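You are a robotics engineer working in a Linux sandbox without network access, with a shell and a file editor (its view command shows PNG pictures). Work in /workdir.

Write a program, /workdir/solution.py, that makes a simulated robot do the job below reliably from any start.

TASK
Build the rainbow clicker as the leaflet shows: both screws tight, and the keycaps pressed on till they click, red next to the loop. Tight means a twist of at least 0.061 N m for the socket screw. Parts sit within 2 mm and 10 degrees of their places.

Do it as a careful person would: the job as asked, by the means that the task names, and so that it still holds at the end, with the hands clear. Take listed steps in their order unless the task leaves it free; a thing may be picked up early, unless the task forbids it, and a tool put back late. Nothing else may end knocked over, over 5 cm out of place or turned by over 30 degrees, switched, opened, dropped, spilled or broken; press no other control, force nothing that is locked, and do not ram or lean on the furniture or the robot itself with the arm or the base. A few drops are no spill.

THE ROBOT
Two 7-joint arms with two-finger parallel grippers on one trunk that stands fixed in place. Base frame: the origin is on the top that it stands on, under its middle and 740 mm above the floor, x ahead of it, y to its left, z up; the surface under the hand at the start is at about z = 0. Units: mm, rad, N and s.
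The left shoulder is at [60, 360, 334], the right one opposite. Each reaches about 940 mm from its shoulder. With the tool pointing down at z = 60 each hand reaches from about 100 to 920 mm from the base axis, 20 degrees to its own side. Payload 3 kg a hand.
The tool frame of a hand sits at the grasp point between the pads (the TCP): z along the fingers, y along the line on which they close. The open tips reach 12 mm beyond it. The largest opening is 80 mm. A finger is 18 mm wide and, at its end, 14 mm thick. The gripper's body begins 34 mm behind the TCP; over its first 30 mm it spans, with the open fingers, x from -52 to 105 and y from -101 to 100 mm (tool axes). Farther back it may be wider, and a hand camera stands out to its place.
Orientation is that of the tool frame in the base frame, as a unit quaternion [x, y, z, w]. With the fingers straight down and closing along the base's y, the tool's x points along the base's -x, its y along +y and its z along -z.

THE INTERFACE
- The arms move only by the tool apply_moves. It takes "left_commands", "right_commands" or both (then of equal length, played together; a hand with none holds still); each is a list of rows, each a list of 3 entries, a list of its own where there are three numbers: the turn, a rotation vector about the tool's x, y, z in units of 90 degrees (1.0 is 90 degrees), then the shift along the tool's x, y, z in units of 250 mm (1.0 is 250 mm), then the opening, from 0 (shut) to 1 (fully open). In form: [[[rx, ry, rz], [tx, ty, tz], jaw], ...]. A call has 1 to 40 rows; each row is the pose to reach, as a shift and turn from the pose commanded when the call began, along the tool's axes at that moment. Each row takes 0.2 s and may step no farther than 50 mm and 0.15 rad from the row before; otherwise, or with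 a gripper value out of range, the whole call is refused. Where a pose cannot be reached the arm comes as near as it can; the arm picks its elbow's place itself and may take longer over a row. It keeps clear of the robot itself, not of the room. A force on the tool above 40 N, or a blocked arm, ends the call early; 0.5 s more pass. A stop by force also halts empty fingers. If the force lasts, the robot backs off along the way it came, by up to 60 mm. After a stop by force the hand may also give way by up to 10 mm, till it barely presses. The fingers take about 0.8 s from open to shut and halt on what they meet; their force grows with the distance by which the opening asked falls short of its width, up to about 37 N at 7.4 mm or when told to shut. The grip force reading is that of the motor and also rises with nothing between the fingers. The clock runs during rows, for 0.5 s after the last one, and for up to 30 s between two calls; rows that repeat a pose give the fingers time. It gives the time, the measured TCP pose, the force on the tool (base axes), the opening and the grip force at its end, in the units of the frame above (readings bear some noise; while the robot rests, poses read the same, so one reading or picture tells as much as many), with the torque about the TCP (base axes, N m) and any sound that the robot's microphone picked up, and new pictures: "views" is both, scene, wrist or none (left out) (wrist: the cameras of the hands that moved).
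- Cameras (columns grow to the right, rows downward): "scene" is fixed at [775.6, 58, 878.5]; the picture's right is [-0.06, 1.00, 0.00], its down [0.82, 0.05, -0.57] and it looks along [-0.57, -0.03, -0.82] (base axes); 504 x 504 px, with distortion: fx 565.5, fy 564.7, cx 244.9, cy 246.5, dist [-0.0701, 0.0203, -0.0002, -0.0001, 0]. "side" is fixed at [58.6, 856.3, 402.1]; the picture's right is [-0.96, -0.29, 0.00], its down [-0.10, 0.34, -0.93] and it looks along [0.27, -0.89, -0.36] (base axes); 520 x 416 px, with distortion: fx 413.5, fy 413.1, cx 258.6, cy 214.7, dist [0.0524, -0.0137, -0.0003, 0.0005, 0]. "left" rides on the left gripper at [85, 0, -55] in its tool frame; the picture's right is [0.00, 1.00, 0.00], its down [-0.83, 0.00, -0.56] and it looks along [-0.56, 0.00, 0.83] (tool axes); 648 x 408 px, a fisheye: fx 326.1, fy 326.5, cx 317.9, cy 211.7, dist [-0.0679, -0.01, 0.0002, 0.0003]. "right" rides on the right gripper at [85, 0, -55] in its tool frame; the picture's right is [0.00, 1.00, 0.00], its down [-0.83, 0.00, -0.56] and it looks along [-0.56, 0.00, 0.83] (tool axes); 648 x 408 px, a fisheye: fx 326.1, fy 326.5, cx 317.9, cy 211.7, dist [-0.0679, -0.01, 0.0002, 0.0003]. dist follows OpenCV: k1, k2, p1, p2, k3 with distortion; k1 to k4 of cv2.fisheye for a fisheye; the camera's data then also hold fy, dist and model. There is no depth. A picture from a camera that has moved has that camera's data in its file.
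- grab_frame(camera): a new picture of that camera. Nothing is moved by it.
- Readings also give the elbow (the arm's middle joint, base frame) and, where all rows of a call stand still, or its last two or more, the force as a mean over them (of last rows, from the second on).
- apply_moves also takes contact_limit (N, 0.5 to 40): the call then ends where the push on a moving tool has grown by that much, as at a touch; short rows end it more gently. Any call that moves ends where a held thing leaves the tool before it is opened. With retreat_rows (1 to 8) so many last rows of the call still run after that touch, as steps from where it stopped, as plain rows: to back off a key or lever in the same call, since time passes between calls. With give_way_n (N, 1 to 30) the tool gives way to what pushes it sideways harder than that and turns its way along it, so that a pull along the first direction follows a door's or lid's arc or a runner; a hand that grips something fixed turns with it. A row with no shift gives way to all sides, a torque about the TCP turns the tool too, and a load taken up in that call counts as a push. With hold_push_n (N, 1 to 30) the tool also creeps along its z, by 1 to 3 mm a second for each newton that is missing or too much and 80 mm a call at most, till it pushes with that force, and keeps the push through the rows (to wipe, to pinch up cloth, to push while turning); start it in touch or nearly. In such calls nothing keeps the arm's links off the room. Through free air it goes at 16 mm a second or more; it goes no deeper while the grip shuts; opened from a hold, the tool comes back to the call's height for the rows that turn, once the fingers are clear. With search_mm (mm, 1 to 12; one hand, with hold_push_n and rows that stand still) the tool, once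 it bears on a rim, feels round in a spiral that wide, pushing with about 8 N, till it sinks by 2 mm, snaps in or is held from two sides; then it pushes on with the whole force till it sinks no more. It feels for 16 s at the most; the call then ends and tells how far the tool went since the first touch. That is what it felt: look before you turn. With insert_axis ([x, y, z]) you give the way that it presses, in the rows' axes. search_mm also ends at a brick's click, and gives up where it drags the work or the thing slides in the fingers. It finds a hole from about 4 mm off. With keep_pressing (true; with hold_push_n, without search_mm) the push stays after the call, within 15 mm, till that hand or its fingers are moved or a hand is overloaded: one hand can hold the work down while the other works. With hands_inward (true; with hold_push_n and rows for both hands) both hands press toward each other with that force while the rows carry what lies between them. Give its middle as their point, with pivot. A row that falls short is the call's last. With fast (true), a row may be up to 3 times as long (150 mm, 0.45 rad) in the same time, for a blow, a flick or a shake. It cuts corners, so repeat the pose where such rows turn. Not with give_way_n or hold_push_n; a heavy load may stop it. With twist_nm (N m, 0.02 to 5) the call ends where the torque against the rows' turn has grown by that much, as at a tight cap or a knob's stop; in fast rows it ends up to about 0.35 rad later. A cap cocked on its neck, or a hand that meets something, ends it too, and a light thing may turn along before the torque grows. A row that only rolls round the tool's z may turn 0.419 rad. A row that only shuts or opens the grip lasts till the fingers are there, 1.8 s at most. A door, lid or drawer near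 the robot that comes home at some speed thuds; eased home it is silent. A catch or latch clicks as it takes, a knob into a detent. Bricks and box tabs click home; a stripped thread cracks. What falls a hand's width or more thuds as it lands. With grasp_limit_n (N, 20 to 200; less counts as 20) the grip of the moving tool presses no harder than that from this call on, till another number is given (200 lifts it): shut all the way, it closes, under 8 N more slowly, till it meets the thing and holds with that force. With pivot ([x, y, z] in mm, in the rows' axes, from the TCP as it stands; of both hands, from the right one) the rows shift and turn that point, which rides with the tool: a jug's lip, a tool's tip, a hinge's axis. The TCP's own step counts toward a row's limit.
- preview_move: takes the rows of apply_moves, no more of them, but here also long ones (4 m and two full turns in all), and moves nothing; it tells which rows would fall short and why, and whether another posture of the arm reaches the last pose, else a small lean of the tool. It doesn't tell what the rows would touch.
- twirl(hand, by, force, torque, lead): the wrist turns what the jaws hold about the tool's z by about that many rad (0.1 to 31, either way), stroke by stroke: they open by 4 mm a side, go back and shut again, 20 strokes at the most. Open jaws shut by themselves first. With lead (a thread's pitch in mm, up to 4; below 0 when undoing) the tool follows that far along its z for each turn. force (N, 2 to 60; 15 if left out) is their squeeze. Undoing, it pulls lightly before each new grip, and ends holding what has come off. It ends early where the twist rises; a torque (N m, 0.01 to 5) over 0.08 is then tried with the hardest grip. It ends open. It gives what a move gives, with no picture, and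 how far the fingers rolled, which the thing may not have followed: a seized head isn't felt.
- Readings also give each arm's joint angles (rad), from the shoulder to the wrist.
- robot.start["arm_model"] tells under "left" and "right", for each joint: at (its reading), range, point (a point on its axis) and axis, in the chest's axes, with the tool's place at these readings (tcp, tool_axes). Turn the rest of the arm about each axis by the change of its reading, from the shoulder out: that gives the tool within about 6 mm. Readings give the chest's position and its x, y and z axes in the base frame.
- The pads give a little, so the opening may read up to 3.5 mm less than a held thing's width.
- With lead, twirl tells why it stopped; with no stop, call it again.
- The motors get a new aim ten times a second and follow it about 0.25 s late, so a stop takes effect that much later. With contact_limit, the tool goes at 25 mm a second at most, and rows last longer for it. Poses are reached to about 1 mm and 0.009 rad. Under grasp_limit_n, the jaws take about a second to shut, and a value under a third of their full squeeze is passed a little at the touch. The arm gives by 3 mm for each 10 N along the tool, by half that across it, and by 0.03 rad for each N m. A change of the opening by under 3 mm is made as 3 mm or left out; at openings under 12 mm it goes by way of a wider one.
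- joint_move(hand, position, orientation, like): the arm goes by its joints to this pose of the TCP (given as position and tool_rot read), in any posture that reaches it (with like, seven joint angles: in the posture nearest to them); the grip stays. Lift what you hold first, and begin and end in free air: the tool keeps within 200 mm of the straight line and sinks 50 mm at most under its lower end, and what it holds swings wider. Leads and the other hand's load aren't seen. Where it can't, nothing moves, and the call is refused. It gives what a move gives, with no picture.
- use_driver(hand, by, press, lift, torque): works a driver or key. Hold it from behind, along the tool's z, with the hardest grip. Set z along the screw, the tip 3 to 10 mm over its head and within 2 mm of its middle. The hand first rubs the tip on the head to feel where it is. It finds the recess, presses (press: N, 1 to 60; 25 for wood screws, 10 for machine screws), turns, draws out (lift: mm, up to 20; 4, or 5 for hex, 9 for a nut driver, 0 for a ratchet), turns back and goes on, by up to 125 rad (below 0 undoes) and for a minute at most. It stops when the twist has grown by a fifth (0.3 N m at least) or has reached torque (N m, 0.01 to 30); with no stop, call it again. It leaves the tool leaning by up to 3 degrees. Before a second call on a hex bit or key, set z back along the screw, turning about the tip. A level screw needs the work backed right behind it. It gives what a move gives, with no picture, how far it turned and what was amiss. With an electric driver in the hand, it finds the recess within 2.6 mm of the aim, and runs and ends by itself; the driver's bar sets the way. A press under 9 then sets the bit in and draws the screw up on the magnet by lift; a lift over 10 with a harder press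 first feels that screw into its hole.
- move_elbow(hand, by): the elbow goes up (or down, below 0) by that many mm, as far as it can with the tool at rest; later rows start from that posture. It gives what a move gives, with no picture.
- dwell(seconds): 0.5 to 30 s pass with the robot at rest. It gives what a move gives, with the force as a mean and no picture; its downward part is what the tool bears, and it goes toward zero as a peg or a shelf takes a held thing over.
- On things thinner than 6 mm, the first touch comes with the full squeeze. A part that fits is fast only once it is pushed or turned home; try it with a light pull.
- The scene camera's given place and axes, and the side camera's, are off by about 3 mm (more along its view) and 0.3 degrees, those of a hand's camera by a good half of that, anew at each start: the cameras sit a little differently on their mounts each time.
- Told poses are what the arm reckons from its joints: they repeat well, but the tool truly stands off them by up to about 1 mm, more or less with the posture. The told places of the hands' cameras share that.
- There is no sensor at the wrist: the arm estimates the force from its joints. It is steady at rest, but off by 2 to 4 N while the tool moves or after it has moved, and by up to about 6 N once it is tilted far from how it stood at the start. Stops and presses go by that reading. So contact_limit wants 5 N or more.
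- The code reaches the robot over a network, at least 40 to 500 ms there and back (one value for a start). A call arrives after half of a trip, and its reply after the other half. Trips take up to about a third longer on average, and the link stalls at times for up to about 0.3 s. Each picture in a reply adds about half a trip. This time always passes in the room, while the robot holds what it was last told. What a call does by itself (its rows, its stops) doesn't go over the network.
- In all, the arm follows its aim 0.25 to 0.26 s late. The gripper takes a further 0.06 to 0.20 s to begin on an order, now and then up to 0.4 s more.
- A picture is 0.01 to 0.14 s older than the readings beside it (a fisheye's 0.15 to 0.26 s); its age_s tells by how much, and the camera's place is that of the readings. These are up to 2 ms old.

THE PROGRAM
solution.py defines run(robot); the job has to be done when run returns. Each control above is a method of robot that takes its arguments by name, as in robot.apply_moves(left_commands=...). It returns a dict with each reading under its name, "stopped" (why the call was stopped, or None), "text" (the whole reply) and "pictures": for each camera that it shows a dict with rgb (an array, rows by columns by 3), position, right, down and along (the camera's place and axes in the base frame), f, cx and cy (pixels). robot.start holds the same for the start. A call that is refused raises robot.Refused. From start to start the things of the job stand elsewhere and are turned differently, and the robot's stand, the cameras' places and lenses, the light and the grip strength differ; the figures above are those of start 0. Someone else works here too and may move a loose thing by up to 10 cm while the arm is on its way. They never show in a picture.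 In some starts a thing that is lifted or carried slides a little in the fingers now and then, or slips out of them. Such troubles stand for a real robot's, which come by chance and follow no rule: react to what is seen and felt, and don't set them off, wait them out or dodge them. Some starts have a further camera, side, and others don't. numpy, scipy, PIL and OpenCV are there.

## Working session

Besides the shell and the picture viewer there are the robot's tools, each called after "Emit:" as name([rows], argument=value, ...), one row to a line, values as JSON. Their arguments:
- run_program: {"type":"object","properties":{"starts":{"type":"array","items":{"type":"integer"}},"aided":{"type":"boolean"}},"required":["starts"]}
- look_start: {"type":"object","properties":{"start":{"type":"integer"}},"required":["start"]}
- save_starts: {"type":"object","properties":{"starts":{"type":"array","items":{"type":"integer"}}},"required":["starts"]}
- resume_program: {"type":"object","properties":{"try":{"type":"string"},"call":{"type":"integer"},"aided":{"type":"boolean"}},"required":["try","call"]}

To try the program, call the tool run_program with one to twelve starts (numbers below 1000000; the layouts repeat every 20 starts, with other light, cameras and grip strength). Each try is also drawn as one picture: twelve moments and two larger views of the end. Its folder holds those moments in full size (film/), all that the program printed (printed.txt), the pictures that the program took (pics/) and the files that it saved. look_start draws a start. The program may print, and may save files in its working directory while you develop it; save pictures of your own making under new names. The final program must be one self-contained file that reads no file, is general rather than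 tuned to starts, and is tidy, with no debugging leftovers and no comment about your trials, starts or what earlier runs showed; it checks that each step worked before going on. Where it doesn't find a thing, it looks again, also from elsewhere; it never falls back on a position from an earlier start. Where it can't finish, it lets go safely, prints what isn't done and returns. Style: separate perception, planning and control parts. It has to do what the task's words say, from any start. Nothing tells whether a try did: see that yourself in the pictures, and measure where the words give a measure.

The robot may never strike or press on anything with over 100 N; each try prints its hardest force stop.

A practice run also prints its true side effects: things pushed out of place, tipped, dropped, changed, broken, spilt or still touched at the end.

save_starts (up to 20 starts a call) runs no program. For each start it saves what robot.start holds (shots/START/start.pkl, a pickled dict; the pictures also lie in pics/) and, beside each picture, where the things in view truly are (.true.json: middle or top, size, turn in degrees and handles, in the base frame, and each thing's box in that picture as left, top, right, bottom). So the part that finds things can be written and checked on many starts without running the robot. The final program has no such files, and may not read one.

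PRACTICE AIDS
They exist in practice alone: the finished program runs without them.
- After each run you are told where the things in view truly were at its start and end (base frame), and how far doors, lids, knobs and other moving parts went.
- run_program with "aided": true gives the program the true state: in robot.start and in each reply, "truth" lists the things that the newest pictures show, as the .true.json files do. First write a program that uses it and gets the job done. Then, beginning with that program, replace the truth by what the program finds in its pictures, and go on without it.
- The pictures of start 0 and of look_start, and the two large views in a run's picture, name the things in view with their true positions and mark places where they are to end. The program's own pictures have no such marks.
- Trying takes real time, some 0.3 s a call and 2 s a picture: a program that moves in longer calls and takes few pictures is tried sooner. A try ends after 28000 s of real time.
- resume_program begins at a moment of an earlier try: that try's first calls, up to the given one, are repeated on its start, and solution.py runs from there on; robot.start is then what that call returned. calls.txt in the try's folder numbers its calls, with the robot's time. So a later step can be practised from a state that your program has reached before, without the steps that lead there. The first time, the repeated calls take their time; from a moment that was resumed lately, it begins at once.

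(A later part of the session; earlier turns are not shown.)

View /workdir/pics/a.png

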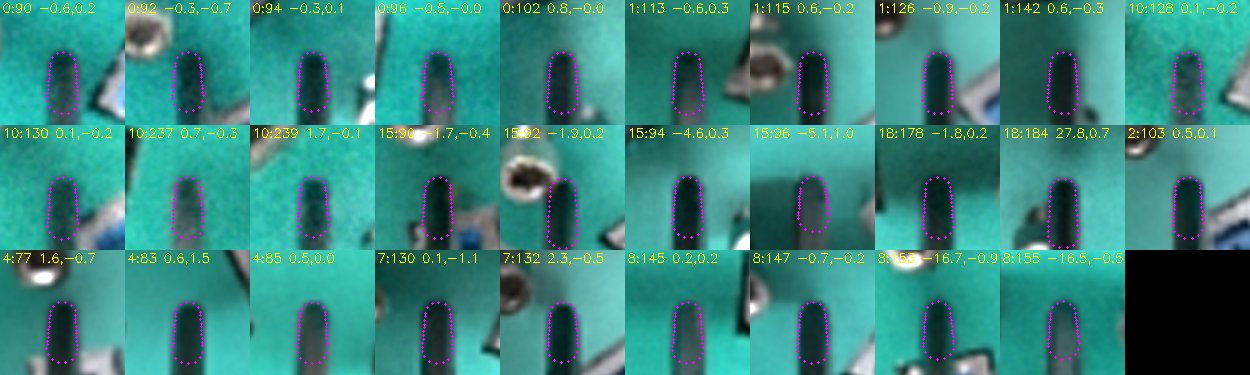

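```bash
cd /workdir && wc src/*.py && cat src/4_planning.py
```

```text
   161    688   5243 src/0_geometry.py
   352   2099  17473 src/1_perception.py
   142    877   7162 src/2_scene.py
   242   1738  13040 src/3_parts.py
   421   2712  21939 src/4_planning.py
   260   2017  15795 src/5_handling.py
   278   1271  12346 src/6_control.py
   155    867   8035 src/7_job.py
   398   1936  18416 src/8_steps.py
  2409  14205 119449 total
# ======================================================================================
# Planning: the model of the room
# ======================================================================================

BASE = Pose()
SWITCH_FRAMES = lattice([-155, -200, -245], [10, 65], [0])
SCREW_STANDS = lattice([-155, -205], [130], [0])
LITTER, OPEN_AIR, SHOULDER_ROOM = 14.0, 300.0, 146.0
SIDE = {"left": 1, "right": -1}
OTHER = {"left": "right", "right": "left"}


class Boxes:
    """Several boxes, laid out for quick distance checks."""

    def __init__(self, boxes):
        self.p, self.R = np.array([b.pose.p for b in boxes]), np.array([b.pose.R for b in boxes])
        self.half, self.margin = np.array([b.half for b in boxes]), np.array([b.margin for b in boxes])

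    def distances(self, points):
        local = np.einsum("nmi,mij->nmj", points[:, None] - self.p, self.R)
        return norm(np.maximum(np.abs(local) - self.half, 0), axis=2) - self.margin

    def gap(self, body, frame, most=20.0):
        """The least room between these boxes and those of a body in a frame; below 0 if they overlap."""
        centres = frame(body.p)
        near = self.distances(centres) - (norm(body.half, axis=1) + body.margin)[:, None] < most
        theirs, mine = np.nonzero(near)
        if not len(mine):
            return most
        pairs = [(centres[theirs], frame.R @ body.R[theirs], body.half[theirs]),
                 (self.p[mine], self.R[mine], self.half[mine])]
        nearest = [centres[theirs]]
        for p, R, half in pairs[::-1] * 2:
            local = np.clip(np.einsum("ni,nij->nj", nearest[-1] - p, R), -half, half)
            nearest.append(p + np.einsum("nij,nj->ni", R, local))
        first, second = (R.transpose(0, 2, 1) for _, R, _ in pairs)
        axes = unit(np.hstack([first, second, (nearest[-1] - nearest[-2])[:, None],
                               cross(first[:, :, None], second[:, None]).reshape(-1, 9, 3)]) + 1e-7)
        apart = np.abs(np.einsum("nki,ni->nk", axes, pairs[0][0] - pairs[1][0]))
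        for _, R, half in pairs:
            apart -= (np.abs(axes @ R) * half[:, None]).sum(2)
        return min(most, (apart.max(1) - body.margin[theirs] - self.margin[mine]).min())


class World:
    """What is known to stand where."""

    def __init__(self, kit, leaflet, cloths):
        self.kit, self.case, self.parts = kit, kit.shifted(UP * CASE_HEIGHT), []
        self.table = kit.p[2] - MAT_THICKNESS
        self.base_plates = [Box(BASE, (-104, 262 * side, -20), (155, 458 * side, 0)) for side in (-1, 1)]
        self.scenery = cloths + [Box(leaflet, (0, -LEAFLET_WIDTH / 2, 0),
                                     (150, LEAFLET_WIDTH / 2, LEAFLET_HEIGHT), 6)]
        self.robot = [Box(BASE, (-22, -22, -20), (22, 22, 25), 32), Box(BASE, (-120, -25, 40), (68, 25, 107), 6),
                      Box(Pose(UP * 107, leaning(np.pi, 17 * DEG)), (0, 0, 0), (0, 0, 700), 26)]
        for side in (-1, 1):
            self.robot += [Box(BASE, (60, 360 * side, 0), (60, 360 * side, 340), 68),
                           Box(BASE, (-95, 265 * side, 0), (60, 455 * side, 40))]
        self.move_kit(kit)

    def move_kit(self, kit):
        """Puts the mat, with all that is on it, somewhere else."""
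        for part in self.parts:
            if self.floors[1].distance(part.pose.p) < 16:
                part.pose = kit @ self.kit.inverse @ part.pose
        self.kit, self.holder = kit, kit @ Pose(HOLDER_PLACE)
        self.floors = [Box(BASE, (-2000, -2000, -500), (2000, 2000, self.table)),
                       Box(kit, (-270, -60, -20), (270, 180, 0))]
        self.fixtures = ([Box(kit, at - (11, 11, 0), at + (11, 11, 2.5), 0.5) for at in SWITCH_FRAMES]
                         + [Box(kit, at - (5, 5, 0), at + (5, 5, 9), 1.4) for at in SCREW_STANDS]
                         + [Box(kit, (x - 4, 65, 0), (x + 4, 115, 9), 0.5) for x in (-52, 52)]
                         + [Box(kit, (-255, -58, -1), (-165, -38, 0)), Box(kit, (-64, -25, 0), (64, 25, 9), 0.5),
                            Box(kit, (-120, -10, 0), (120, 10, CASE_HEIGHT)),
                            Box(self.holder, (-11, -11, 0), (11, 11, HOLDER_HEIGHT), 1)])

    def move_case(self, case):
        """Takes note of a new measurement of the case; if that is well off, the mat has slid."""
        ends = lattice(SCREW_HOLES, [0], [0])
        if norm((case(ends) - self.kit(ends))[:, :2], axis=1).mean() > 3:
            self.move_kit(case.shifted(-UP * CASE_HEIGHT))
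        self.case = case
        for part in self.parts:
            if part.seat:
                part.pose = case @ part.seat

    @property
    def surface(self):
        """How far the top of the clicker's body, as built so far, lies above that of the case."""
        return PLATE_SEAT * len(self.seated(TOP_PLATE))

    @property
    def body(self):
        return Box(self.case, (-104, -19, -CASE_HEIGHT), (104, 19, self.surface))

    def loose(self, kind):
        return [part for part in self.parts if part.kind is kind and part.seat is None and part.held is None]

    def seated(self, kind):
        return [part for part in self.parts if part.kind is kind and part.seat]

    def floor(self, points, more=()):
        """The height of the table, the mat, the clicker or some more boxes at some places."""
        height = np.full(np.shape(points)[:-1], self.table)
        for box in [*self.floors[1:], self.body, *more]:
            over = (np.abs(box.pose.inverse(points))[..., :2] < box.half[:2]).all(-1)
            height = np.where(over, np.maximum(height, box.pose.p[2] + box.half[2]), height)
        return height

    def blinds(self, kind, paint):
        """Boxes round the known things that could be taken for a part by this paint."""
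        boxes = self.scenery + self.robot + (self.fixtures if paint not in PAINTS else [])
        alike = {"stem": ("stem", "blue"), "blue": ("stem", "blue")}.get(paint, [paint])
        for part in self.parts:
            if part.held is None and (part.seat or (part.kind is not kind and part.kind.width > kind.width)):
                solids = zip(part.kind.boxes(part.pose, 1 if part.measured else 3), part.kind.shape.solids)
                boxes += [box for box, (own, _) in solids if own in alike or paint not in PAINTS]
        return boxes

    def swallows(self, kind, pose):
        corners = pose(kind.middle + 0.85 * (kind.corners - kind.middle))
        return (corners[:, 2] < self.floor(corners) - 0.5).any()

    def bears(self, kind, pose, floor):
        """Whether a part can lie in this pose on a floor of that height."""
        return abs(self.floor(pose(kind.middle)) - floor) < 0.1 and not self.swallows(kind, pose)

    def props(self, kind, pose):
        """Whether a part in this pose touches two things that could hold it up."""
        others = [part for part in self.parts if part.kind is kind and norm(part.place - pose(kind.middle)) < 8]
        body = Boxes(kind.boxes(BASE))
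        near = [box for box in self.floors + self.obstacles(others) if box.distance(pose(kind.corners)).min() < 20]
        return sum(Boxes([box]).gap(body, pose) < 1.5 for box in near) >= 2 and not self.swallows(kind, pose)

    def uneven(self, place):
        """Whether there is a step or a fixture near a place that a part could lean on."""
        heights = self.floor(place + ring(16, 0))
        return np.ptp(heights) > 1.5 or any(box.distance(place) < 16 for box in self.fixtures + self.scenery)

    def obstacles(self, but=()):
        """Boxes round all that stands on the table. A screwdriver not seen elsewhere is taken to be at home."""
        boxes = self.scenery + self.robot + self.fixtures + [self.body]
        if not any(part.kind is DRIVER and (part.held or part.measured) for part in [*self.parts, *but]):
            boxes += DRIVER.boxes(self.holder, 4)
        for part in self.parts:
            if part.held is None and part not in but:
                boxes += part.kind.boxes(part.pose, 0.3 if part.seat else 1 if part.measured else 4)
        return boxes

    def hidden(self, eye, points, boxes=None):
        return np.any([box.hides(eye, points) for box in boxes or self.scenery + self.robot], 0)


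# ======================================================================================
# Planning: arms and routes
# ======================================================================================

class Chain:
    """The joints of one arm."""

    def __init__(self, model, chest):
        self.zero = np.array(model["at"])
        self.low, self.high = np.array(model["range"]).T
        self.points, self.axes = chest(model["point"]), unit(model["axis"] @ chest.R.T)
        self.tool = chest @ Pose(model["tcp"], turn(turn_vector(np.transpose(model["tool_axes"]))))

    def forward(self, joints):
        """The tool's pose, and a point and the direction of each joint's axis."""
        R, p, points, axes = np.eye(3), np.zeros(3), [], []
        for point, axis, angle in zip(self.points, self.axes, joints - self.zero):
            points.append(R @ point + p)
            axes.append(R @ axis)
            R = R @ turn(axis * angle)
            p = points[-1] - R @ point
        return Pose(p, R) @ self.tool, np.array(points), np.array(axes)

    def spare(self, joints):
        """How far the joint that is nearest to a limit stands from it."""
        return np.minimum(joints - self.low, self.high - joints).min()

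    def strain(self, joints):
        """How awkward a posture is: a twisted or straight wrist, a stretched arm or a joint near its limit."""
        return (14 * ramp(abs(joints[4]), 0.6, 1.6) + 12 * ramp(abs(joints[5]), 0.4, 0.1) + 4 * abs(joints[2])
                + 30 * ramp(joints[3], 2.1, 0.8) + 25 * ramp(abs(joints[4]), 0.6, 1.3) * ramp(joints[3], 2.7, 2.9)
                + np.interp(self.spare(joints), (0.03, 0.12, 0.3), (45, 6, 0)))

    def swivel(self, joints):
        """How far the elbow stands out of the upright plane through the shoulder and the wrist."""
        _, points, _ = self.forward(joints)
        return abs((points[3] - points[0]) @ unit(cross(UP, points[4] - points[0])))

    def solve(self, target, joints, steps=8, easing=0):
        """Joints near the given ones that reach the target, or None.

        In the first `easing` steps the elbow also moves to keep joints off their limits.
        """
        for step in range(steps):
            tool, points, axes = self.forward(joints)
            error = np.r_[(target.p - tool.p) / 300, cv2.Rodrigues(target.R @ tool.R.T)[0][:, 0]]
            if step >= easing and norm(error) < 2e-3:
                return joints
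            jacobian = np.vstack([cross(axes, tool.p - points).T / 300, axes.T])
            inverse = jacobian.T @ np.linalg.inv(jacobian @ jacobian.T + 1e-3 * np.eye(6))
            change = inverse @ error
            if step < easing:
                wish = ramp(joints - self.low, 0.5, 0) - ramp(self.high - joints, 0.5, 0)
                wish[2] -= 0.3 * joints[2]
                change += 0.4 * (wish - inverse @ (jacobian @ wish))
            joints = np.clip(joints + change / max(1, norm(change) / 0.6), self.low, self.high)
        return None

    def follow(self, poses, joints):
        """The joints along a run of close poses, or None if one of them comes to a limit."""
        track, least = [], min(0.03, self.spare(joints) - 0.02)
        for pose in poses:
            reached = self.solve(pose, joints)
            if reached is None or self.spare(reached) < least or np.abs(reached - joints).max() > 0.6:
                return None
            track.append(joints := reached)
        return track

    def postures(self, target):
        """Ways to reach a pose: with the wrist behind the hand and, near the shoulder, beyond it."""
        out = target([0, 0, -207]) - self.points[0]
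        if norm(out) > 805:
            return
        aim = np.arctan2(out[1], out[0]) * np.sign(self.axes[0, 2])
        wrists = [(0.0, 0.6)] + ([(2.5, -0.3), (-2.5, -0.3), (1.4, 0.3), (-1.4, 0.3)] if norm(out[:2]) < 320 else [])
        for roll, bend in wrists:
            seed = np.array([aim, 0.2, 0.0, 2.5, roll, bend, -0.8])
            tool, _, axes = self.forward(seed)
            spin = turn_vector(target.R @ tool.R.T @ turn(swing(target.R[:, 2], tool.R[:, 2])))
            seed[6] += spin @ target.R[:, 2] * (axes[6] @ tool.R[:, 2])
            joints = self.solve(target, seed, steps=24, easing=16)
            if joints is not None and self.spare(joints) > 0.04:
                yield joints

    def balls(self, joints):
        """Centres and radii of balls that cover the arm from the hand to the shoulder."""
        tool, points, _ = self.forward(joints)
        centres = np.vstack([tool([[0, 0, -135], [0, 0, -205]]), np.linspace(points[4], points[3], 6),
                             np.linspace(points[2], points[1], 4)])
        return centres, np.r_[55, 60, 65, [75] * 9]


@lru_cache(maxsize=None)
def hand_body(opening, kind=None, held=None):
    """The boxes of a hand, and of the part that it holds, in the tool's frame."""
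    camera = Pose(CAMERA_PLACE, turn([0, -34 * DEG, 0]))
    return Boxes(finger_boxes(BASE, opening) + (kind.boxes(held) if kind else []) + [
        palm_box(BASE), Box(BASE, (-32, -101, -110), (32, 101, -60), 1),
        Box(BASE, (-52, -25, -79), (-27, 25, -41), 0.5), Box(BASE, (20, -12, -100), (88, 12, -68), 1),
        Box(camera, (-8, -14, -25), (19.5, 14, -3), 1)])


def base_gap(tool):
    """How far a hand is from where the robot stops it short of an arm's base."""
    points = tool(np.vstack([CAMERA_PLACE, lattice([0], [-80, -40, 0, 40, 80], [-60])]))
    return (np.hypot(points[:, 0] - 60, np.abs(points[:, 1]) - 360) - (112, 151, 151, 154, 151, 151)).min()


def between(start, end, long_way=False, reach=45.0, twist=0.14):
    """Close poses from one tool pose up to another. The long way turns round the other way."""
    leans = [swing(-UP, pose.R[:, 2]) for pose in (start, end)]
    first, last = (turn(-lean) @ pose.R for lean, pose in zip(leans, (start, end)))
    yaw = Pose(R=last @ first.T).yaw
    yaw -= long_way * np.copysign(2 * np.pi, yaw)
    count = int(max(norm(end.p - start.p) / reach, (abs(yaw) + norm(leans[1] - leans[0])) / twist)) + 1
    return [Pose(start.p + (end.p - start.p) * share,
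                 turn(leans[0] + (leans[1] - leans[0]) * share) @ turn(UP * yaw * share) @ first)
            for share in np.arange(1, count + 1) / count]


def raised(pose, height):
    return pose.shifted(UP * max(0.0, height - pose.p[2]))


def inward(pose, way):
    """A pose moved toward the middle of the table, by that much at most."""
    shift = ([400, 0, 0] - pose.p) * [1, 1, 0]
    return pose.shifted(shift * min(1, way / (norm(shift) + 1e-9)))


def parking(hand):
    return Pose([380, 540 * SIDE[hand], 430], tool_axes(0))


@dataclass(eq=False)
class Option:
    """One way to do something: a hand goes to the first of the poses, then on through the others."""
    cost: float
    hand: str
    poses: list
    opening: float = None


class Route:
    """Legs of close poses, then poses that the arm goes to by its joints, each with the posture to take there."""

    def __init__(self, legs, stations=()):
        self.legs, self.stations = legs, stations


class Planner:
    """Finds ways for one arm through the world while the other is parked."""

    def __init__(self, chains, world):
        self.chains, self.world = chains, world
        self.parked, self.usual = {}, {hand: next(chain.postures(parking(hand))) for hand, chain in chains.items()}
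        for hand, chain in chains.items():
            centres, radii = chain.balls(self.usual[hand])
            self.parked[hand] = [Box(BASE, c, c, r) for c, r in zip(centres, [*radii[:-1], SHOULDER_ROOM])]
            self.parked[hand] += [Box(BASE, centres[-1], centres[-1] - UP * 180, 84),
                                  Box(parking(hand), (-52, -101, -110), (113, 101, 12), 10)]

    def room(self, hand, but=(), litter=0.0):
        """What is in a hand's way, with the floors raised by the height of `litter` that nobody has seen."""
        floors = [box.moved(Pose(UP * litter)) for box in self.world.floors]
        return Boxes(floors + self.world.obstacles(but) + self.parked[OTHER[hand]])

    def track(self, hand, poses, joints, room, leeway=0.0):
        """The joints along a run of close poses, if the arm's links get through it freely."""
        track = min(map(base_gap, poses)) > -1 and self.chains[hand].follow(poses, joints)
        if track and all(self.link_gap(hand, step, room) >= leeway for step in track):
            return track
        return None

    def link_gap(self, hand, joints, room):
        centres, radii = self.chains[hand].balls(joints)
        return (room.distances(centres[:7]).min(1) - radii[:7]).min()

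    @staticmethod
    def onward(poses):
        return [poses[0]] + [p for a, b in zip(poses, poses[1:]) for p in between(a, b, twist=0.3)]

    def postures(self, hand, poses):
        """The postures from which an arm can go through the poses."""
        if min(map(base_gap, poses)) < 1.5:
            return
        room = self.room(hand)
        for joints in self.chains[hand].postures(poses[0]):
            if self.track(hand, self.onward(poses), joints, room) is not None:
                yield joints

    def detours(self, hand, start, goal):
        """Corners of ways from the start to the goal, lowest first."""
        yield []
        lowest = max(start.p[2], goal.p[2])
        heights = [lowest + 1] + [h for h in (100, 160, 240, 340, 430) if h > lowest + 20]
        for height in heights:
            yield [raised(start, height), raised(goal, height)]
        for height in [h for h in heights if h > 150]:
            ends = [raised(inward(pose, 100), height) for pose in (start, goal)]
            yield ends
            for axes in (goal.R, start.R, tool_axes(0)):
                yield [ends[0], Pose([400, 100 * SIDE[hand], height], axes), ends[1]]

    def climbs(self, hand, pose, joints):
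        """Corners of ways up into the open air. Where a lift falls short, the arm swings up by its second joint."""
        chain = self.chains[hand]
        lifts = [pose.shifted(UP * rise) for rise in (100, 75, 50, 20, 0)] + [pose @ Pose(-UP * 80)]
        for height in (OPEN_AIR, OPEN_AIR + 120):
            yield [raised(pose, height)]
            yield [raised(inward(pose, 160), height)]
            for lift in lifts:
                corners, track = [lift], pose.p[2] < height and chain.follow(between(pose, lift), joints)
                while track and corners[-1].p[2] < height and len(corners) < 10:
                    corners.append(chain.forward(track[-1] - 0.2 * len(corners) * np.eye(7)[1])[0])
                if track and corners[-1].p[2] >= height:
                    yield corners

    def trace(self, hand, stops, joints, body, room, long_way=False, posture=None):
        """The legs between some stops and the joints at the last, if the arm gets there freely and near a posture."""
        spans = [(a, b, long_way and index == max(0, len(stops) - 3))
                 for index, (a, b) in enumerate(zip(stops, stops[1:]))]
        path = [pose for span in spans for pose in between(*span, twist=0.3)]
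        track = self.track(hand, path, joints, room, min(0, self.link_gap(hand, joints, room)) - 3)
        if not track or (posture is not None and np.abs(track[-1] - posture)[3:].max() > 1.1):
            return None
        ends = [(end.p, room.gap(body, end) - 0.5) for end in (stops[0], stops[-1])]
        for pose in (pose for span in spans for pose in between(*span, reach=15)):
            if room.gap(body, pose, 10) < min(10, *(gap + 0.1 * norm(pose.p - end) for end, gap in ends)):
                return None
        return [between(*span) for span in spans], track[-1]

    def routes(self, option, posture, start, joints, body):
        """Free routes to an option's first pose, from which the arm can go on through the others."""
        hand, goal = option.hand, option.poses[0]
        room = self.room(hand, litter=LITTER)
        falls = ((corners[::-1], False) for corners in self.climbs(hand, goal, posture)
                 if norm(corners[-1].p - start.p) < 10)
        for corners, long_way in [*falls, *itertools.product(self.detours(hand, start, goal), (False, True))]:
            way = self.trace(hand, [start, *corners, goal], joints, body, room, long_way, posture)
            if way and self.track(hand, self.onward(option.poses), way[1], self.room(hand), -3):
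                yield Route(way[0])

    def changes(self, option, posture, start, joints, body):
        """Routes that rise into the open air and take up the posture above the option's first pose.

        Near the shoulder the wrist has no room to turn over, so these also lead by way of the parking place.
        """
        hand = option.hand
        room = self.room(hand, litter=LITTER)

        def ascents(pose, joints):
            ways = (self.trace(hand, [pose, *corners], joints, body, room)
                    for corners in self.climbs(hand, pose, joints))
            return list(itertools.islice(filter(None, ways), 4))

        def free(*postures):
            steps = np.vstack([np.linspace(a, b, 25) for a, b in zip(postures, postures[1:])])
            return all(room.gap(body, self.chains[hand].forward(step)[0]) > 0 and self.link_gap(hand, step, room) > -10
                       for step in steps)

        for (rise, risen), (fall, above) in itertools.product(ascents(start, joints), ascents(option.poses[0], posture)):
            for detour in ([], [(parking(hand), self.usual[hand])]):
                stations = detour + [(fall[-1][-1], above)]
                if free(risen, *(posture for _, posture in stations)):
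                    yield Route(rise, stations)
```

```bash
cd /workdir && cat src/5_handling.py src/6_control.py
```

```text
# ======================================================================================
# Planning: looks, grasps and where to put things
# ======================================================================================

RELEASE_TILTS = np.array([0, 15, -15, 30, -29, 44]) * DEG
GRASP_TILTS = np.r_[RELEASE_TILTS, np.array([48, 52, 57]) * DEG]


def stroke_angle(sixths):
    """The turn that takes a screw on by so many sixths of a turn, with the play of the key in its socket."""
    return (60 * sixths + 9) * DEG


def spins(kind):
    """The turns about its own axis under which a part stays the same."""
    return [Pose(R=leaning(angle)) for angle in np.linspace(0, 2 * np.pi, kind.faces or 18, endpoint=False)]


def closing_lines(part, wanted=None):
    """Directions along which the fingers can close on a part, each with a cost and the point to close on."""
    kind, pose, axis = part.kind, part.pose, part.pose.R[:, 2]
    if kind.faces or (wanted is None and abs(axis[2]) > 0.9):
        across = [(pose @ spin).R[:, 1] for spin in spins(kind)]
    else:
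        across = np.outer((1, -1), unit(cross(axis, UP if wanted is None else cross(axis, wanted))))
    return [(0, line, pose(kind.waist)) for line in across] + [(30, sign * axis, part.place) for sign in (1, -1)]


def squeezed(kind, held):
    """A part's pose in the hand once the fingers have centred it and turned it square to them."""
    sideways = np.array([0.0, 1.0, 0.0])
    _, line, point = max(closing_lines(Part(kind, held), sideways), key=lambda entry: entry[1] @ sideways)
    return Pose(point * [1, 0, 1], turn(swing(line, sideways))) @ held.shifted(-point)


def landing(kind, tilt):
    """The cost of letting go of a part at a tilt, with the work that then remains, and the tilt it will rest at."""
    def cost(rest):
        fall = abs(tilt / DEG - rest)
        return (1 if kind.faces else 0.4) * (fall + 2 * max(fall - 25, 0) + 0.7 * abs(rest - kind.rests[0]))

    return min((cost(rest), rest) for rest in kind.rests if rest or kind is not DRIVER)


def release_costs(kind, axis):
    """For each tilt of the hand, the cost of letting go of a part whose axis lies so in it."""
    return np.array([landing(kind, np.arccos(np.clip(axis @ (np.sin(tilt), 0, -np.cos(tilt)), -1, 1)))[0]
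                     for tilt in RELEASE_TILTS])


def stances(part, skews=(0,)):
    """Tool poses that have a part between the pads, each with the cost of taking it so and laying it down."""
    for cost, line, point in closing_lines(part):
        slope, yaw = np.arcsin(np.clip(line[2], -1, 1)), np.arctan2(-line[0], line[1])
        rolls = np.unique(np.round(np.clip(slope, -0.4, 0.4) * np.array([0, 0.5, 1]), 1))
        for skew, roll, tilt in lattice(skews, rolls, GRASP_TILTS):
            askew = np.hypot(skew, slope - roll)
            if askew < 0.85:
                axes = turn(UP * (yaw + skew)) @ turn([roll, 0, 0]) @ tool_axes(0, tilt)
                on_pad = np.array([-11.5 * tilt, 0, FINGERTIP]) - 10 * np.array([-np.sin(tilt), 0, np.cos(tilt)])
                tool = Pose(point - axes @ on_pad, axes)
                gripped = squeezed(part.kind, tool.inverse @ part.pose).R[:, 2]
                yield (cost + 60 * askew + 100 * max(0, askew - 0.5) + 6 * abs(tilt) + 150 * max(0, tilt - 45 * DEG)
                       + release_costs(part.kind, gripped).min()), tool


class Handling:
    """Works out the options for seeing, taking and putting down parts."""

    def __init__(self, planner):
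        self.planner, self.world = planner, planner.world
        self.failures, self.handicaps = [], dict.fromkeys(HANDS, 0)

    def doubt(self, tool):
        """The extra cost of a tool pose that has failed before."""
        return 30 * sum(norm(tool.p - failed.p) < 10 and (tool.R * failed.R).sum() > 2.85 for failed in self.failures)

    def looks(self, point, earlier=(), but=(), tilts=(15, 30, 45, 0, 60, -15)):
        """Options for seeing a point from close by, and from another side than the earlier views."""
        obstacles = self.world.obstacles(but)
        floors = [box.moved(Pose(UP * LITTER)) for box in self.world.floors]
        room, body = Boxes(floors + self.world.obstacles()), hand_body(80)
        obstacles = [box for box in obstacles if box.distance(point) > 3]
        found = []
        for yaw, tilt, far, aside in lattice(np.arange(0, 360, 30), tilts, [1, 1.4, 2], [0, -45, 45]):
            axes = tool_axes(yaw * DEG, tilt * DEG)
            sight = axes @ np.array([-65, aside, 110]) * far
            pose = Pose(point - sight - axes @ CAMERA_PLACE, axes)
            apart = min([norm(swing(unit(sight), unit(point - view.camera.p))) for view in earlier], default=1)
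            slant = norm(swing(unit(sight), -UP))
            cost = 40 * (far - 1) + 90 * ramp(apart, 0.85, 0.2) + 50 * ramp(slant, 0.6, 1.2) + 5 * slant
            if room.gap(body, pose, 12) >= 12:
                found.append((cost + self.doubt(pose), pose))
        eyes = np.reshape([pose(CAMERA_PLACE) for _, pose in found], (-1, 3))
        return [Option(cost + 100 * blind, hand, [pose], 80.0) for hand in HANDS
                for (cost, pose), blind in zip(found, self.world.hidden(point, eyes, obstacles))]

    def overviews(self, hand, yaw, tilt):
        """Options for seeing the case and the top plate together."""
        room, body = self.planner.room(hand), hand_body(80)
        for aside, far, along in lattice([0, -0.3, 0.3], [180, 220, 270], [0, -60, 60]):
            axes = tool_axes(yaw + aside, tilt)
            pose = Pose(self.world.kit([along, 45, 16]) - axes @ (CAMERA_PLACE + far * unit([-1.0, 0, 2])), axes)
            if room.gap(body, pose) > 15:
                yield Option(30 * abs(aside) + 0.2 * far + 0.1 * abs(along), hand, [pose], 80.0)

    def touches(self, point, hands, opening):
        """Options for setting the fingertips down on a point of the clicker."""
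        for hand, quarter in itertools.product(hands, range(4)):
            tool = Pose(point + UP * FINGERTIP, tool_axes(self.world.case.yaw + quarter * np.pi / 2))
            yield Option(10 * (quarter % 2), hand, [tool.shifted(UP * 25), tool], opening)

    def approach(self, part, tool, room, rise=0.0):
        """A way down to a grasp, which may be raised by up to `rise`: cost, poses and opening, or None."""
        across = tool.inverse(part.pose(part.kind.corners))[:, 1]
        span, shut = 2 * np.abs(across).max(), np.ptp(across)
        back = unit(UP - tool.R[:, 1] * tool.R[2, 1])
        least = 0.7 if rise else -0.5
        for play, cost in ((12, 0), (6, 12)):
            if span + play > 80:
                continue
            bodies = [hand_body(round(opening)) for opening in np.linspace(span + play, shut, 3)]
            risen = 0.0
            while risen <= rise:
                grasp = tool.shifted(back * risen)
                gap = min(room.gap(body, grasp, 4) for body in bodies)
                if gap >= least:
                    top = part.pose(part.kind.corners)[:, 2].max()
                    above = grasp.shifted(back * (top + 26 - grasp.p[2]))
                    if all(room.gap(bodies[0], pose, 1) > 0.5 for pose in between(grasp, above, reach=6)):
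                        return cost + 1.5 * risen + 2 * (4 - gap) + self.doubt(grasp), [above, grasp], span + play
                    break
                risen += np.clip(least + 0.05 - gap, 0.3, 3)
        return None

    def final_grasps(self, part, fees):
        """Options for taking a part in a hold in which it is built in. `fees` has the cost of each hand and hold."""
        room = Boxes(self.world.floors + self.world.obstacles([part]))
        for hold in part.kind.holds:
            tools = [part.pose @ spin @ hold.inverse for spin in spins(part.kind)]
            if not part.kind.faces:
                tools = [min(tools, key=lambda tool: tool.R[2, 2])]
            for cost, *way in filter(None, (self.approach(part, tool, room) for tool in tools)):
                yield from (Option(cost + fees[hand, hold] - min(fees.values()), hand, *way)
                            for hand in HANDS if (hand, hold) in fees)

    def interim_grasps(self, part):
        """Options for taking a part in order to lay it down where it is easier to get, the likeliest first.

        Where there is little room, the part lies toward the pads' edges, or one finger rakes it in.
        """
        room, size = Boxes(self.world.floors + self.world.obstacles([part])), part.kind.width
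        shifts = lattice((5.5 + size / 4) * np.array([0, -0.4, 0.4, -0.7, 0.7, -1, 1]), [0, -14, 14, -24, 24], [0])
        extras = 300 / size * (shifts[:, 0] / shifts[:, 0].max()) ** 2 + 2 * np.abs(shifts[:, 1])
        trials = [(cost + extra, tool.shifted(tool.levelled().R @ shift))
                  for cost, tool in stances(part, np.arange(-45, 46, 15) * DEG) for shift, extra in zip(shifts, extras)]
        for cost, tool in sorted(trials, key=lambda trial: trial[0] + self.doubt(trial[1])):
            way = base_gap(tool) > 1.5 and self.approach(part, tool, room, rise=9)
            if way and np.abs(way[1][1].inverse(part.place) - UP * (FINGERTIP - 9))[[0, 2]].max() < 5.5 + 0.45 * size:
                taken = Part(part.kind, None, held=squeezed(part.kind, way[1][1].inverse @ part.pose))
                for hand in (hand for hand in HANDS if next(self.planner.postures(hand, way[1]), None) is not None):
                    fee = self.least_cost(self.homings(hand, taken, 0)) if part.kind is DRIVER else 0
                    if fee < np.inf:
                        yield Option(100 + way[0] + cost + fee, hand, *way[1:])

    def least_cost(self, options):
        """The cost, with that of the arm's posture, of the best option that can be reached."""
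        least = np.inf
        for option in sorted(options, key=lambda option: option.cost):
            if option.cost < least - 5:
                strains = map(self.planner.chains[option.hand].strain, self.planner.postures(option.hand, option.poses))
                least = min(least, option.cost + min(strains, default=np.inf))
        return least

    def fees(self, kind, tasks):
        """What a part's task costs, for each hand and hold that can do it."""
        fees = {(hand, hold): self.least_cost(tasks(hand, Part(kind, None, held=hold))) + self.handicaps[hand] + extra
                for hand in HANDS for hold, extra in zip(kind.holds, (0, 50, 55))}
        return {way: fee for way, fee in fees.items() if fee < np.inf}

    def clearings(self, part, count=10):
        """Level free places to lay a part down, each with a cost."""
        places = lattice(np.arange(150, 480, 15), np.arange(-360, 361, 15), [0])
        places[:, 2] = self.world.floor(places)
        radius = norm(part.kind.corners - part.kind.middle, axis=1).max()
        room = Boxes(self.world.obstacles([part])).distances(places + 8 * UP).min(1) - radius
        level = np.ptp(self.world.floor(places[:, None] + ring(min(radius, 40) + 16, 0)), axis=1) < 0.1
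        costs = norm((places - [350, 0, 0]) * [0.07, 0.02, 0], axis=1) + 0.4 * np.maximum(0, 45 - room)
        costs[~level | (room < 10)] = np.inf
        for _ in range(count):
            best = costs.argmin()
            if costs[best] < np.inf:
                yield costs[best], places[best]
                costs[norm(places - places[best], axis=1) < 60] = np.inf

    def releases(self, hand, part, opening, fees):
        """Options for laying a held part down so that a hand can then take it in its final hold."""
        kind, room = part.kind, self.planner.room(hand)
        body, empty = hand_body(opening + 10, kind, part.held), hand_body(opening + 10)
        costs = release_costs(kind, part.held.R[:, 2]) + 6 * np.abs(RELEASE_TILTS)
        for (cost, place), yaw in itertools.product(self.clearings(part), np.arange(0, 360, 30) * DEG):
            onward = {}
            for index in np.argsort(costs)[:3]:
                axes = tool_axes(yaw, RELEASE_TILTS[index]) @ part.held.R
                pose = kind.standing(kind.posed(place, axes), place[2] + 0.7)
                tool = pose @ part.held.inverse
                drop = max(0.0, 1.0 - room.gap(empty, tool, 1))
                poses = [tool.shifted(UP * (drop + 30)), tool.shifted(UP * drop)]
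                if drop < 10 and min(room.gap(body, step, 1) for step in between(*poses, reach=10)) > 0.3:
                    rest = landing(kind, pose.tilt)[1]
                    if rest not in onward:
                        onward[rest] = self.regrasp_cost(kind, pose, rest, place[2], fees)
                    yield Option(cost + costs[index] + 2 * drop + onward[rest] + self.doubt(poses[1]), hand, poses)

    def regrasp_cost(self, kind, pose, rest, floor, fees):
        """What the next grasp will cost once a part let go in this pose has come to rest at a tilt."""
        heading = np.arctan2(pose.R[1, 2], pose.R[0, 2])
        axes = leaning(heading, rest * DEG)
        if rest % 180 == 0:
            axes = turn(swing(pose.R[:, 2], axes[:, 2])) @ pose.R
        part = Part(kind, kind.standing(kind.posed(pose(kind.middle), axes), floor))
        if rest == kind.rests[0]:
            return min(self.least_cost(self.final_grasps(part, fees)), 200)
        room, tools = Boxes(self.world.floors + self.world.obstacles()), list(stances(part))
        least = min(cost for cost, _ in tools)
        ways = [(cost - least, self.approach(part, tool, room, rise=9)) for cost, tool in tools if cost < least + 35]
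        options = [Option(extra + way[0], hand, *way[1:]) for extra, way in ways if way for hand in HANDS]
        return min(self.least_cost(options) - min([option.cost for option in options], default=0), 200)

    def placings(self, seat, hover, hand, part):
        """Options for bringing a held part to a seat in the case from that high above it."""
        small = [other for kind in STOCK for other in self.world.loose(kind)]
        room, body = self.planner.room(hand, [part, *small]), hand_body(round(part.kind.width + 8))
        for spin in spins(part.kind):
            tool = self.world.case @ seat @ spin @ part.held.inverse
            poses = [tool.shifted(UP * hover), tool]
            gap = min(room.gap(body, pose, 3) for pose in between(*poses, reach=8))
            crosswise = abs(tool.R[:, 1] @ self.world.case.R[:, 0]) * (part.kind.faces == 4)
            if gap > -0.6:
                yield Option(25 * crosswise - 3 * gap + self.doubt(tool), hand, poses)

    def homings(self, hand, part, fuss=100):
        """Options for putting the held plate or screwdriver back. It costs `fuss` more if not turned as it was."""
        home, hover = self.world.kit @ Pose(PLATE_REST), 30
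        if part.kind is DRIVER:
            home, hover = self.world.holder, HOLDER_HEIGHT + 26
        for option in self.placings(self.world.case.inverse @ home, hover, hand, part):
            option.cost += fuss * (norm(home.twist_to(option.poses[1] @ part.held)[3:]) > 0.1)
            yield option

    def strokes(self, socket, hand, driver):
        """Options for turning a screw: down into its socket, then round clockwise as far as the wrist allows."""
        room, body, tip = self.planner.room(hand), hand_body(round(DRIVER.width)), self.world.case(socket)
        for yaw, steps in lattice(np.arange(0, 360, 15) * DEG, [4, 3, 2, 1]):
            angles = np.linspace(0, stroke_angle(steps), int(steps) + 1)
            poses = [Pose(tip, leaning(yaw - angle)) @ driver.held.inverse for angle in angles]
            if all(base_gap(pose) > 2 and room.gap(body, pose) > 15 for pose in self.planner.onward(poses)):
                yield Option(130 / steps + self.doubt(poses[0]), hand, [poses[0].shifted(UP * 26)] + poses)


# ======================================================================================
# Control
# ======================================================================================

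class Setback(Exception):
    """A step did not work out; it may when tried anew."""
    weight = 1  # how much of the patience for a step it uses up


class Lost(Setback):
    """A part is nowhere to be seen."""
    weight = 5


class NoWay(Setback):
    """The arms cannot get to a pose."""
    weight = 2


class Bump(Setback):
    """An arm has met something on its way."""


class BadHold(Setback):
    """A part does not sit in the fingers as it should."""


class Arm:
    """Commands to one arm, and its newest readings."""

    def __init__(self, robot, hand):
        self.robot, self.hand, self.reply = robot, hand, robot.start
        self.opening = min(80.0, self.width)
        self.load, self.clicks = None, 0
        self.mount, self.gains = np.zeros(6), np.ones(3, np.float32)

    def reading(self, name):
        return np.array(self.reply[f"{self.hand}_{name}"], float)

    @property
    def pose(self):
        return Pose(self.reading("position"), Rotation.from_quat(self.reading("tool_rot")).as_matrix())

    @property
    def joints(self):
        return self.reading("joint angles")

    @property
    def width(self):
        return float(self.reading("grip_width"))

    @property
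    def lowest(self):
        """The height of the fingers' lowest corner."""
        return min(box.points()[:, 2].min() for box in finger_boxes(self.pose, self.width))

    def rows(self, steps):
        """Poses in the frame of the pose last commanded, as rows whose turns run on without a jump."""
        rows, last = [], np.zeros(3)
        for step in steps:
            vector = turn_vector(step.R)
            last = min((vector + k * 2 * np.pi * unit(vector) for k in (0, -1, 1)), key=lambda v: norm(v - last))
            rows.append([(last / (90 * DEG)).tolist(), (step.p / 250).tolist(), self.opening / 80])
        return {f"{self.hand}_commands": rows}

    def play(self, steps, **options):
        self.reply = self.robot.apply_moves(**self.rows(steps), **options)
        self.clicks += any(sound in str(self.reply.get("heard")) for sound in ("snap", "click"))
        return self.reply["stopped"]

    def run(self, poses, **options):
        """Goes through close poses in free air."""
        origin = self.pose
        while poses:
            steps = [origin.inverse @ pose for pose in poses[:40]]
            steps = list(itertools.takewhile(lambda step: norm(turn_vector(step.R)) < 3, steps))
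            stopped = self.play(steps, **options)
            if stopped:
                raise Bump(f"the {self.hand} arm was stopped: {stopped}")
            origin, poses = poses[len(steps) - 1], poses[len(steps):]
        miss = self.pose.twist_to(origin)
        if norm(miss[:3]) > 8 or norm(miss[3:]) > 0.08:
            raise NoWay(f"the {self.hand} arm fell short")

    def follow(self, legs):
        """Goes along legs, resting at the corners; an empty hand turns twice as fast."""
        poses = []
        for leg in legs:
            brisk = self.load is None and norm(leg[-1].p - leg[0].p) < 25 * len(leg)
            poses += poses[-1:] + (leg[::-2][::-1] if brisk else leg)
        self.run(poses, fast=self.load is None)

    def move(self, target, reach=45.0):
        self.run(between(self.pose, target, reach=reach))

    def settle(self, target, tolerance=0.3):
        """Goes to a pose, slowly at the end, and takes out what friction leaves of the error at the load's tip."""
        way, tip = target.p - self.pose.p, self.load.held.p if self.load else np.zeros(3)
        near = target.shifted(-way * min(1, 3.9 / (norm(way) + 1e-9)))
        self.run(between(self.pose, near, reach=8) + between(near, target, reach=1.4))
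        for _ in range(4):
            miss, skew = target(tip) - self.pose(tip), self.pose.twist_to(target)[3:]
            skew *= np.abs(skew) > 0.012
            if np.abs(miss * [1, 1, 0.6]).max() <= tolerance and not skew.any():
                break
            self.play([Pose(tip).nudged(0.7 * np.r_[miss @ self.pose.R, skew]) @ Pose(-tip)])

    def nudge(self, shift, pace=8.0, **options):
        """Shifts the commanded pose, whatever the tool bears on."""
        count = int(norm(shift) / pace) + 1
        return self.play([Pose(shift @ self.pose.R * k / count) for k in range(1, count + 1)], **options)

    def press(self, depth):
        """Pushes down lightly by that much and takes back what the tool did not go."""
        goal = self.pose.p[2] - depth
        if not self.nudge(-UP * depth, pace=max(1.5, depth / 12), contact_limit=20):
            self.ease(goal)

    def ease(self, commanded):
        """Takes the load off a tool that was sent down to a height and did not get there."""
        stuck = self.pose.p[2] - commanded
        if stuck > 0.9:
            self.nudge(UP * (stuck - 0.6), pace=4.0)

    def press_till_click(self, way):
        """Goes down a short way, then pushes harder and harder, up to about 35 N. Tells whether it clicked."""
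        commanded, clicks = self.pose.p[2], self.clicks
        for step in (way + 4, 2.5, 2.5, 2, 1.5, 1.5):
            commanded -= step
            if self.nudge(-UP * step, pace=1.5):
                return self.clicks > clicks
            if self.clicks > clicks or norm(self.reading("contact_force")) > 33:
                break
        self.ease(commanded)
        return self.clicks > clicks

    def spin(self, tip, angles, rises=0.0, **options):
        """Turns the tool clockwise about the upright line through a point of its frame, a row to each angle."""
        down = -UP @ self.pose.R
        steps = [Pose(tip - down * rise, turn(down * angle)) @ Pose(-tip) for angle, rise in np.broadcast(angles, rises)]
        stopped = self.play(steps, fast=True, **options)
        if stopped and "torque" not in stopped:
            raise Bump(f"the {self.hand} arm was stopped: {stopped}")
        return bool(stopped)

    def turned_from(self, pose):
        """How far the tool is turned clockwise from a pose, as seen from above."""
        return (pose.yaw - self.pose.yaw + 0.5) % (2 * np.pi) - 0.5

    def change_posture(self, target, posture):
        try:
            self.reply = self.robot.joint_move(hand=self.hand, position=target.p.tolist(), like=posture.tolist(),
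                                               orientation=Rotation.from_matrix(target.R).as_quat().tolist())
        except self.robot.Refused:
            return False
        if self.reply["stopped"]:
            raise Bump(f"the {self.hand} arm was stopped: {self.reply['stopped']}")
        return True

    def raise_elbow(self):
        with suppress(self.robot.Refused):
            self.reply = self.robot.move_elbow(hand=self.hand, by=150)

    def can_pass(self, poses):
        """Asks the robot whether its own joints and links let the tool through these poses."""
        origin = self.pose.inverse
        steps = [origin @ pose for pose in poses[::-(len(poses) // 20 + 1)][::-1]]
        try:
            reply = self.robot.preview_move(**self.rows(steps))
        except self.robot.Refused:
            return False
        return f"{self.hand} hand would fall short" not in reply

    def grip(self, opening):
        self.opening = opening
        self.play([BASE])

    def look(self):
        self.play([BASE], views="wrist")
        return self.corrected(View(self.reply["pictures"][self.hand], self.hand, self.pose, self.width))

    def corrected(self, view):
        view.correct(self.mount, self.gains)
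        return view


class Pilot:
    """Takes the arms to where the planner's options begin, one arm at a time."""

    def __init__(self, arms, planner, active):
        self.arms, self.planner, self.active = arms, planner, active
        self.latest = []

    def effort(self, option):
        arm, goal = self.arms[option.hand], option.poses[0]
        twist = arm.pose.twist_to(goal)
        return (option.cost + 2 * norm(twist[3:]) + 0.005 * norm(twist[:3])
                + 0.11 * max(0, -SIDE[option.hand] * goal.p[1]) + 10 * (self.active == OTHER[option.hand]))

    def take(self, options, what, limit=np.inf):
        """Goes to the first pose of the best option that can be reached; gives that option and its arm."""
        if self.active and self.planner.chains[self.active].swivel(self.arms[self.active].joints) > 150:
            self.arms[self.active].raise_elbow()
        order = itertools.count()
        queue = sorted((self.effort(option), next(order), option, None, False)
                       for option in options if self.arms[OTHER[option.hand]].load is None)
        while queue and queue[0][0] < limit:
            cost, _, option, posture, anew = heapq.heappop(queue)
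            if posture is None:
                for posture, anew in itertools.product(self.planner.postures(option.hand, option.poses), (0, 1)):
                    extra = self.planner.chains[option.hand].strain(posture) + 12 * anew
                    heapq.heappush(queue, (cost + extra, next(order), option, posture, anew))
                continue
            with suppress(NoWay):
                self.latest = option.poses
                if (not anew or self.change_posture(option, posture)) and self.travel(option, posture):
                    return option, self.arms[option.hand]
        raise NoWay(f"found no way to {what}")

    def clear_fingers(self, arm, opening):
        """Raises an empty hand till its fingers are free to move to another opening."""
        room = self.planner.room(arm.hand)
        bodies = [hand_body(round(width)) for width in np.linspace(arm.width, opening, 4)]
        for rise in range(0, 121, 15):
            if all(room.gap(body, arm.pose.shifted(UP * rise), 3) >= 3 for body in bodies):
                return rise and arm.nudge(UP * rise, pace=15)

    def plans(self, finder, option, posture, count):
        arm = self.arms[option.hand]
        if arm.load:
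            body = hand_body(arm.width, arm.load.kind, arm.load.held)
        else:
            body = hand_body(option.opening or arm.opening)
            self.clear_fingers(arm, option.opening or arm.opening)
        for route in itertools.islice(finder(option, posture, arm.pose, arm.joints, body), count):
            if self.active == OTHER[option.hand]:
                self.park()
            yield route

    def travel(self, option, posture):
        arm = self.arms[option.hand]
        for route in self.plans(self.planner.routes, option, posture, 3):
            if arm.can_pass(sum(route.legs, []) + self.planner.onward(option.poses)):
                self.active = option.hand
                if arm.load is None:
                    arm.opening = option.opening or arm.opening
                arm.follow(route.legs)
                return True
        return False

    def change_posture(self, option, posture):
        arm = self.arms[option.hand]
        plans = self.plans(self.planner.changes, option, posture, 24)
        for legs, routes in itertools.groupby(plans, lambda route: route.legs):
            if arm.can_pass(sum(legs, [])):
                self.active = option.hand
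                if norm(arm.pose.p - legs[-1][-1].p) > 10:
                    arm.follow(legs)
                return any(all(arm.change_posture(*station) for station in route.stations)
                           for route in itertools.islice(routes, 3))
        return False

    def park(self):
        """Takes the arm that is out back to its side, in its usual posture."""
        if self.active:
            arm, target, usual = self.arms[self.active], parking(self.active), self.planner.usual[self.active]
            try:
                self.take([Option(0, arm.hand, [target])], "park")
            except NoWay:
                arm.raise_elbow()
                arm.nudge(raised(inward(arm.pose, 160), OPEN_AIR + 40).p - arm.pose.p, pace=20, contact_limit=15)
            if np.abs(arm.joints - usual).max() > 0.3 and arm.pose.p[2] > 120:
                arm.change_posture(target, usual)
            if norm(arm.pose.p - target.p) > 30:
                raise Setback(f"the {arm.hand} arm cannot get out of the way")
            self.active = None
```

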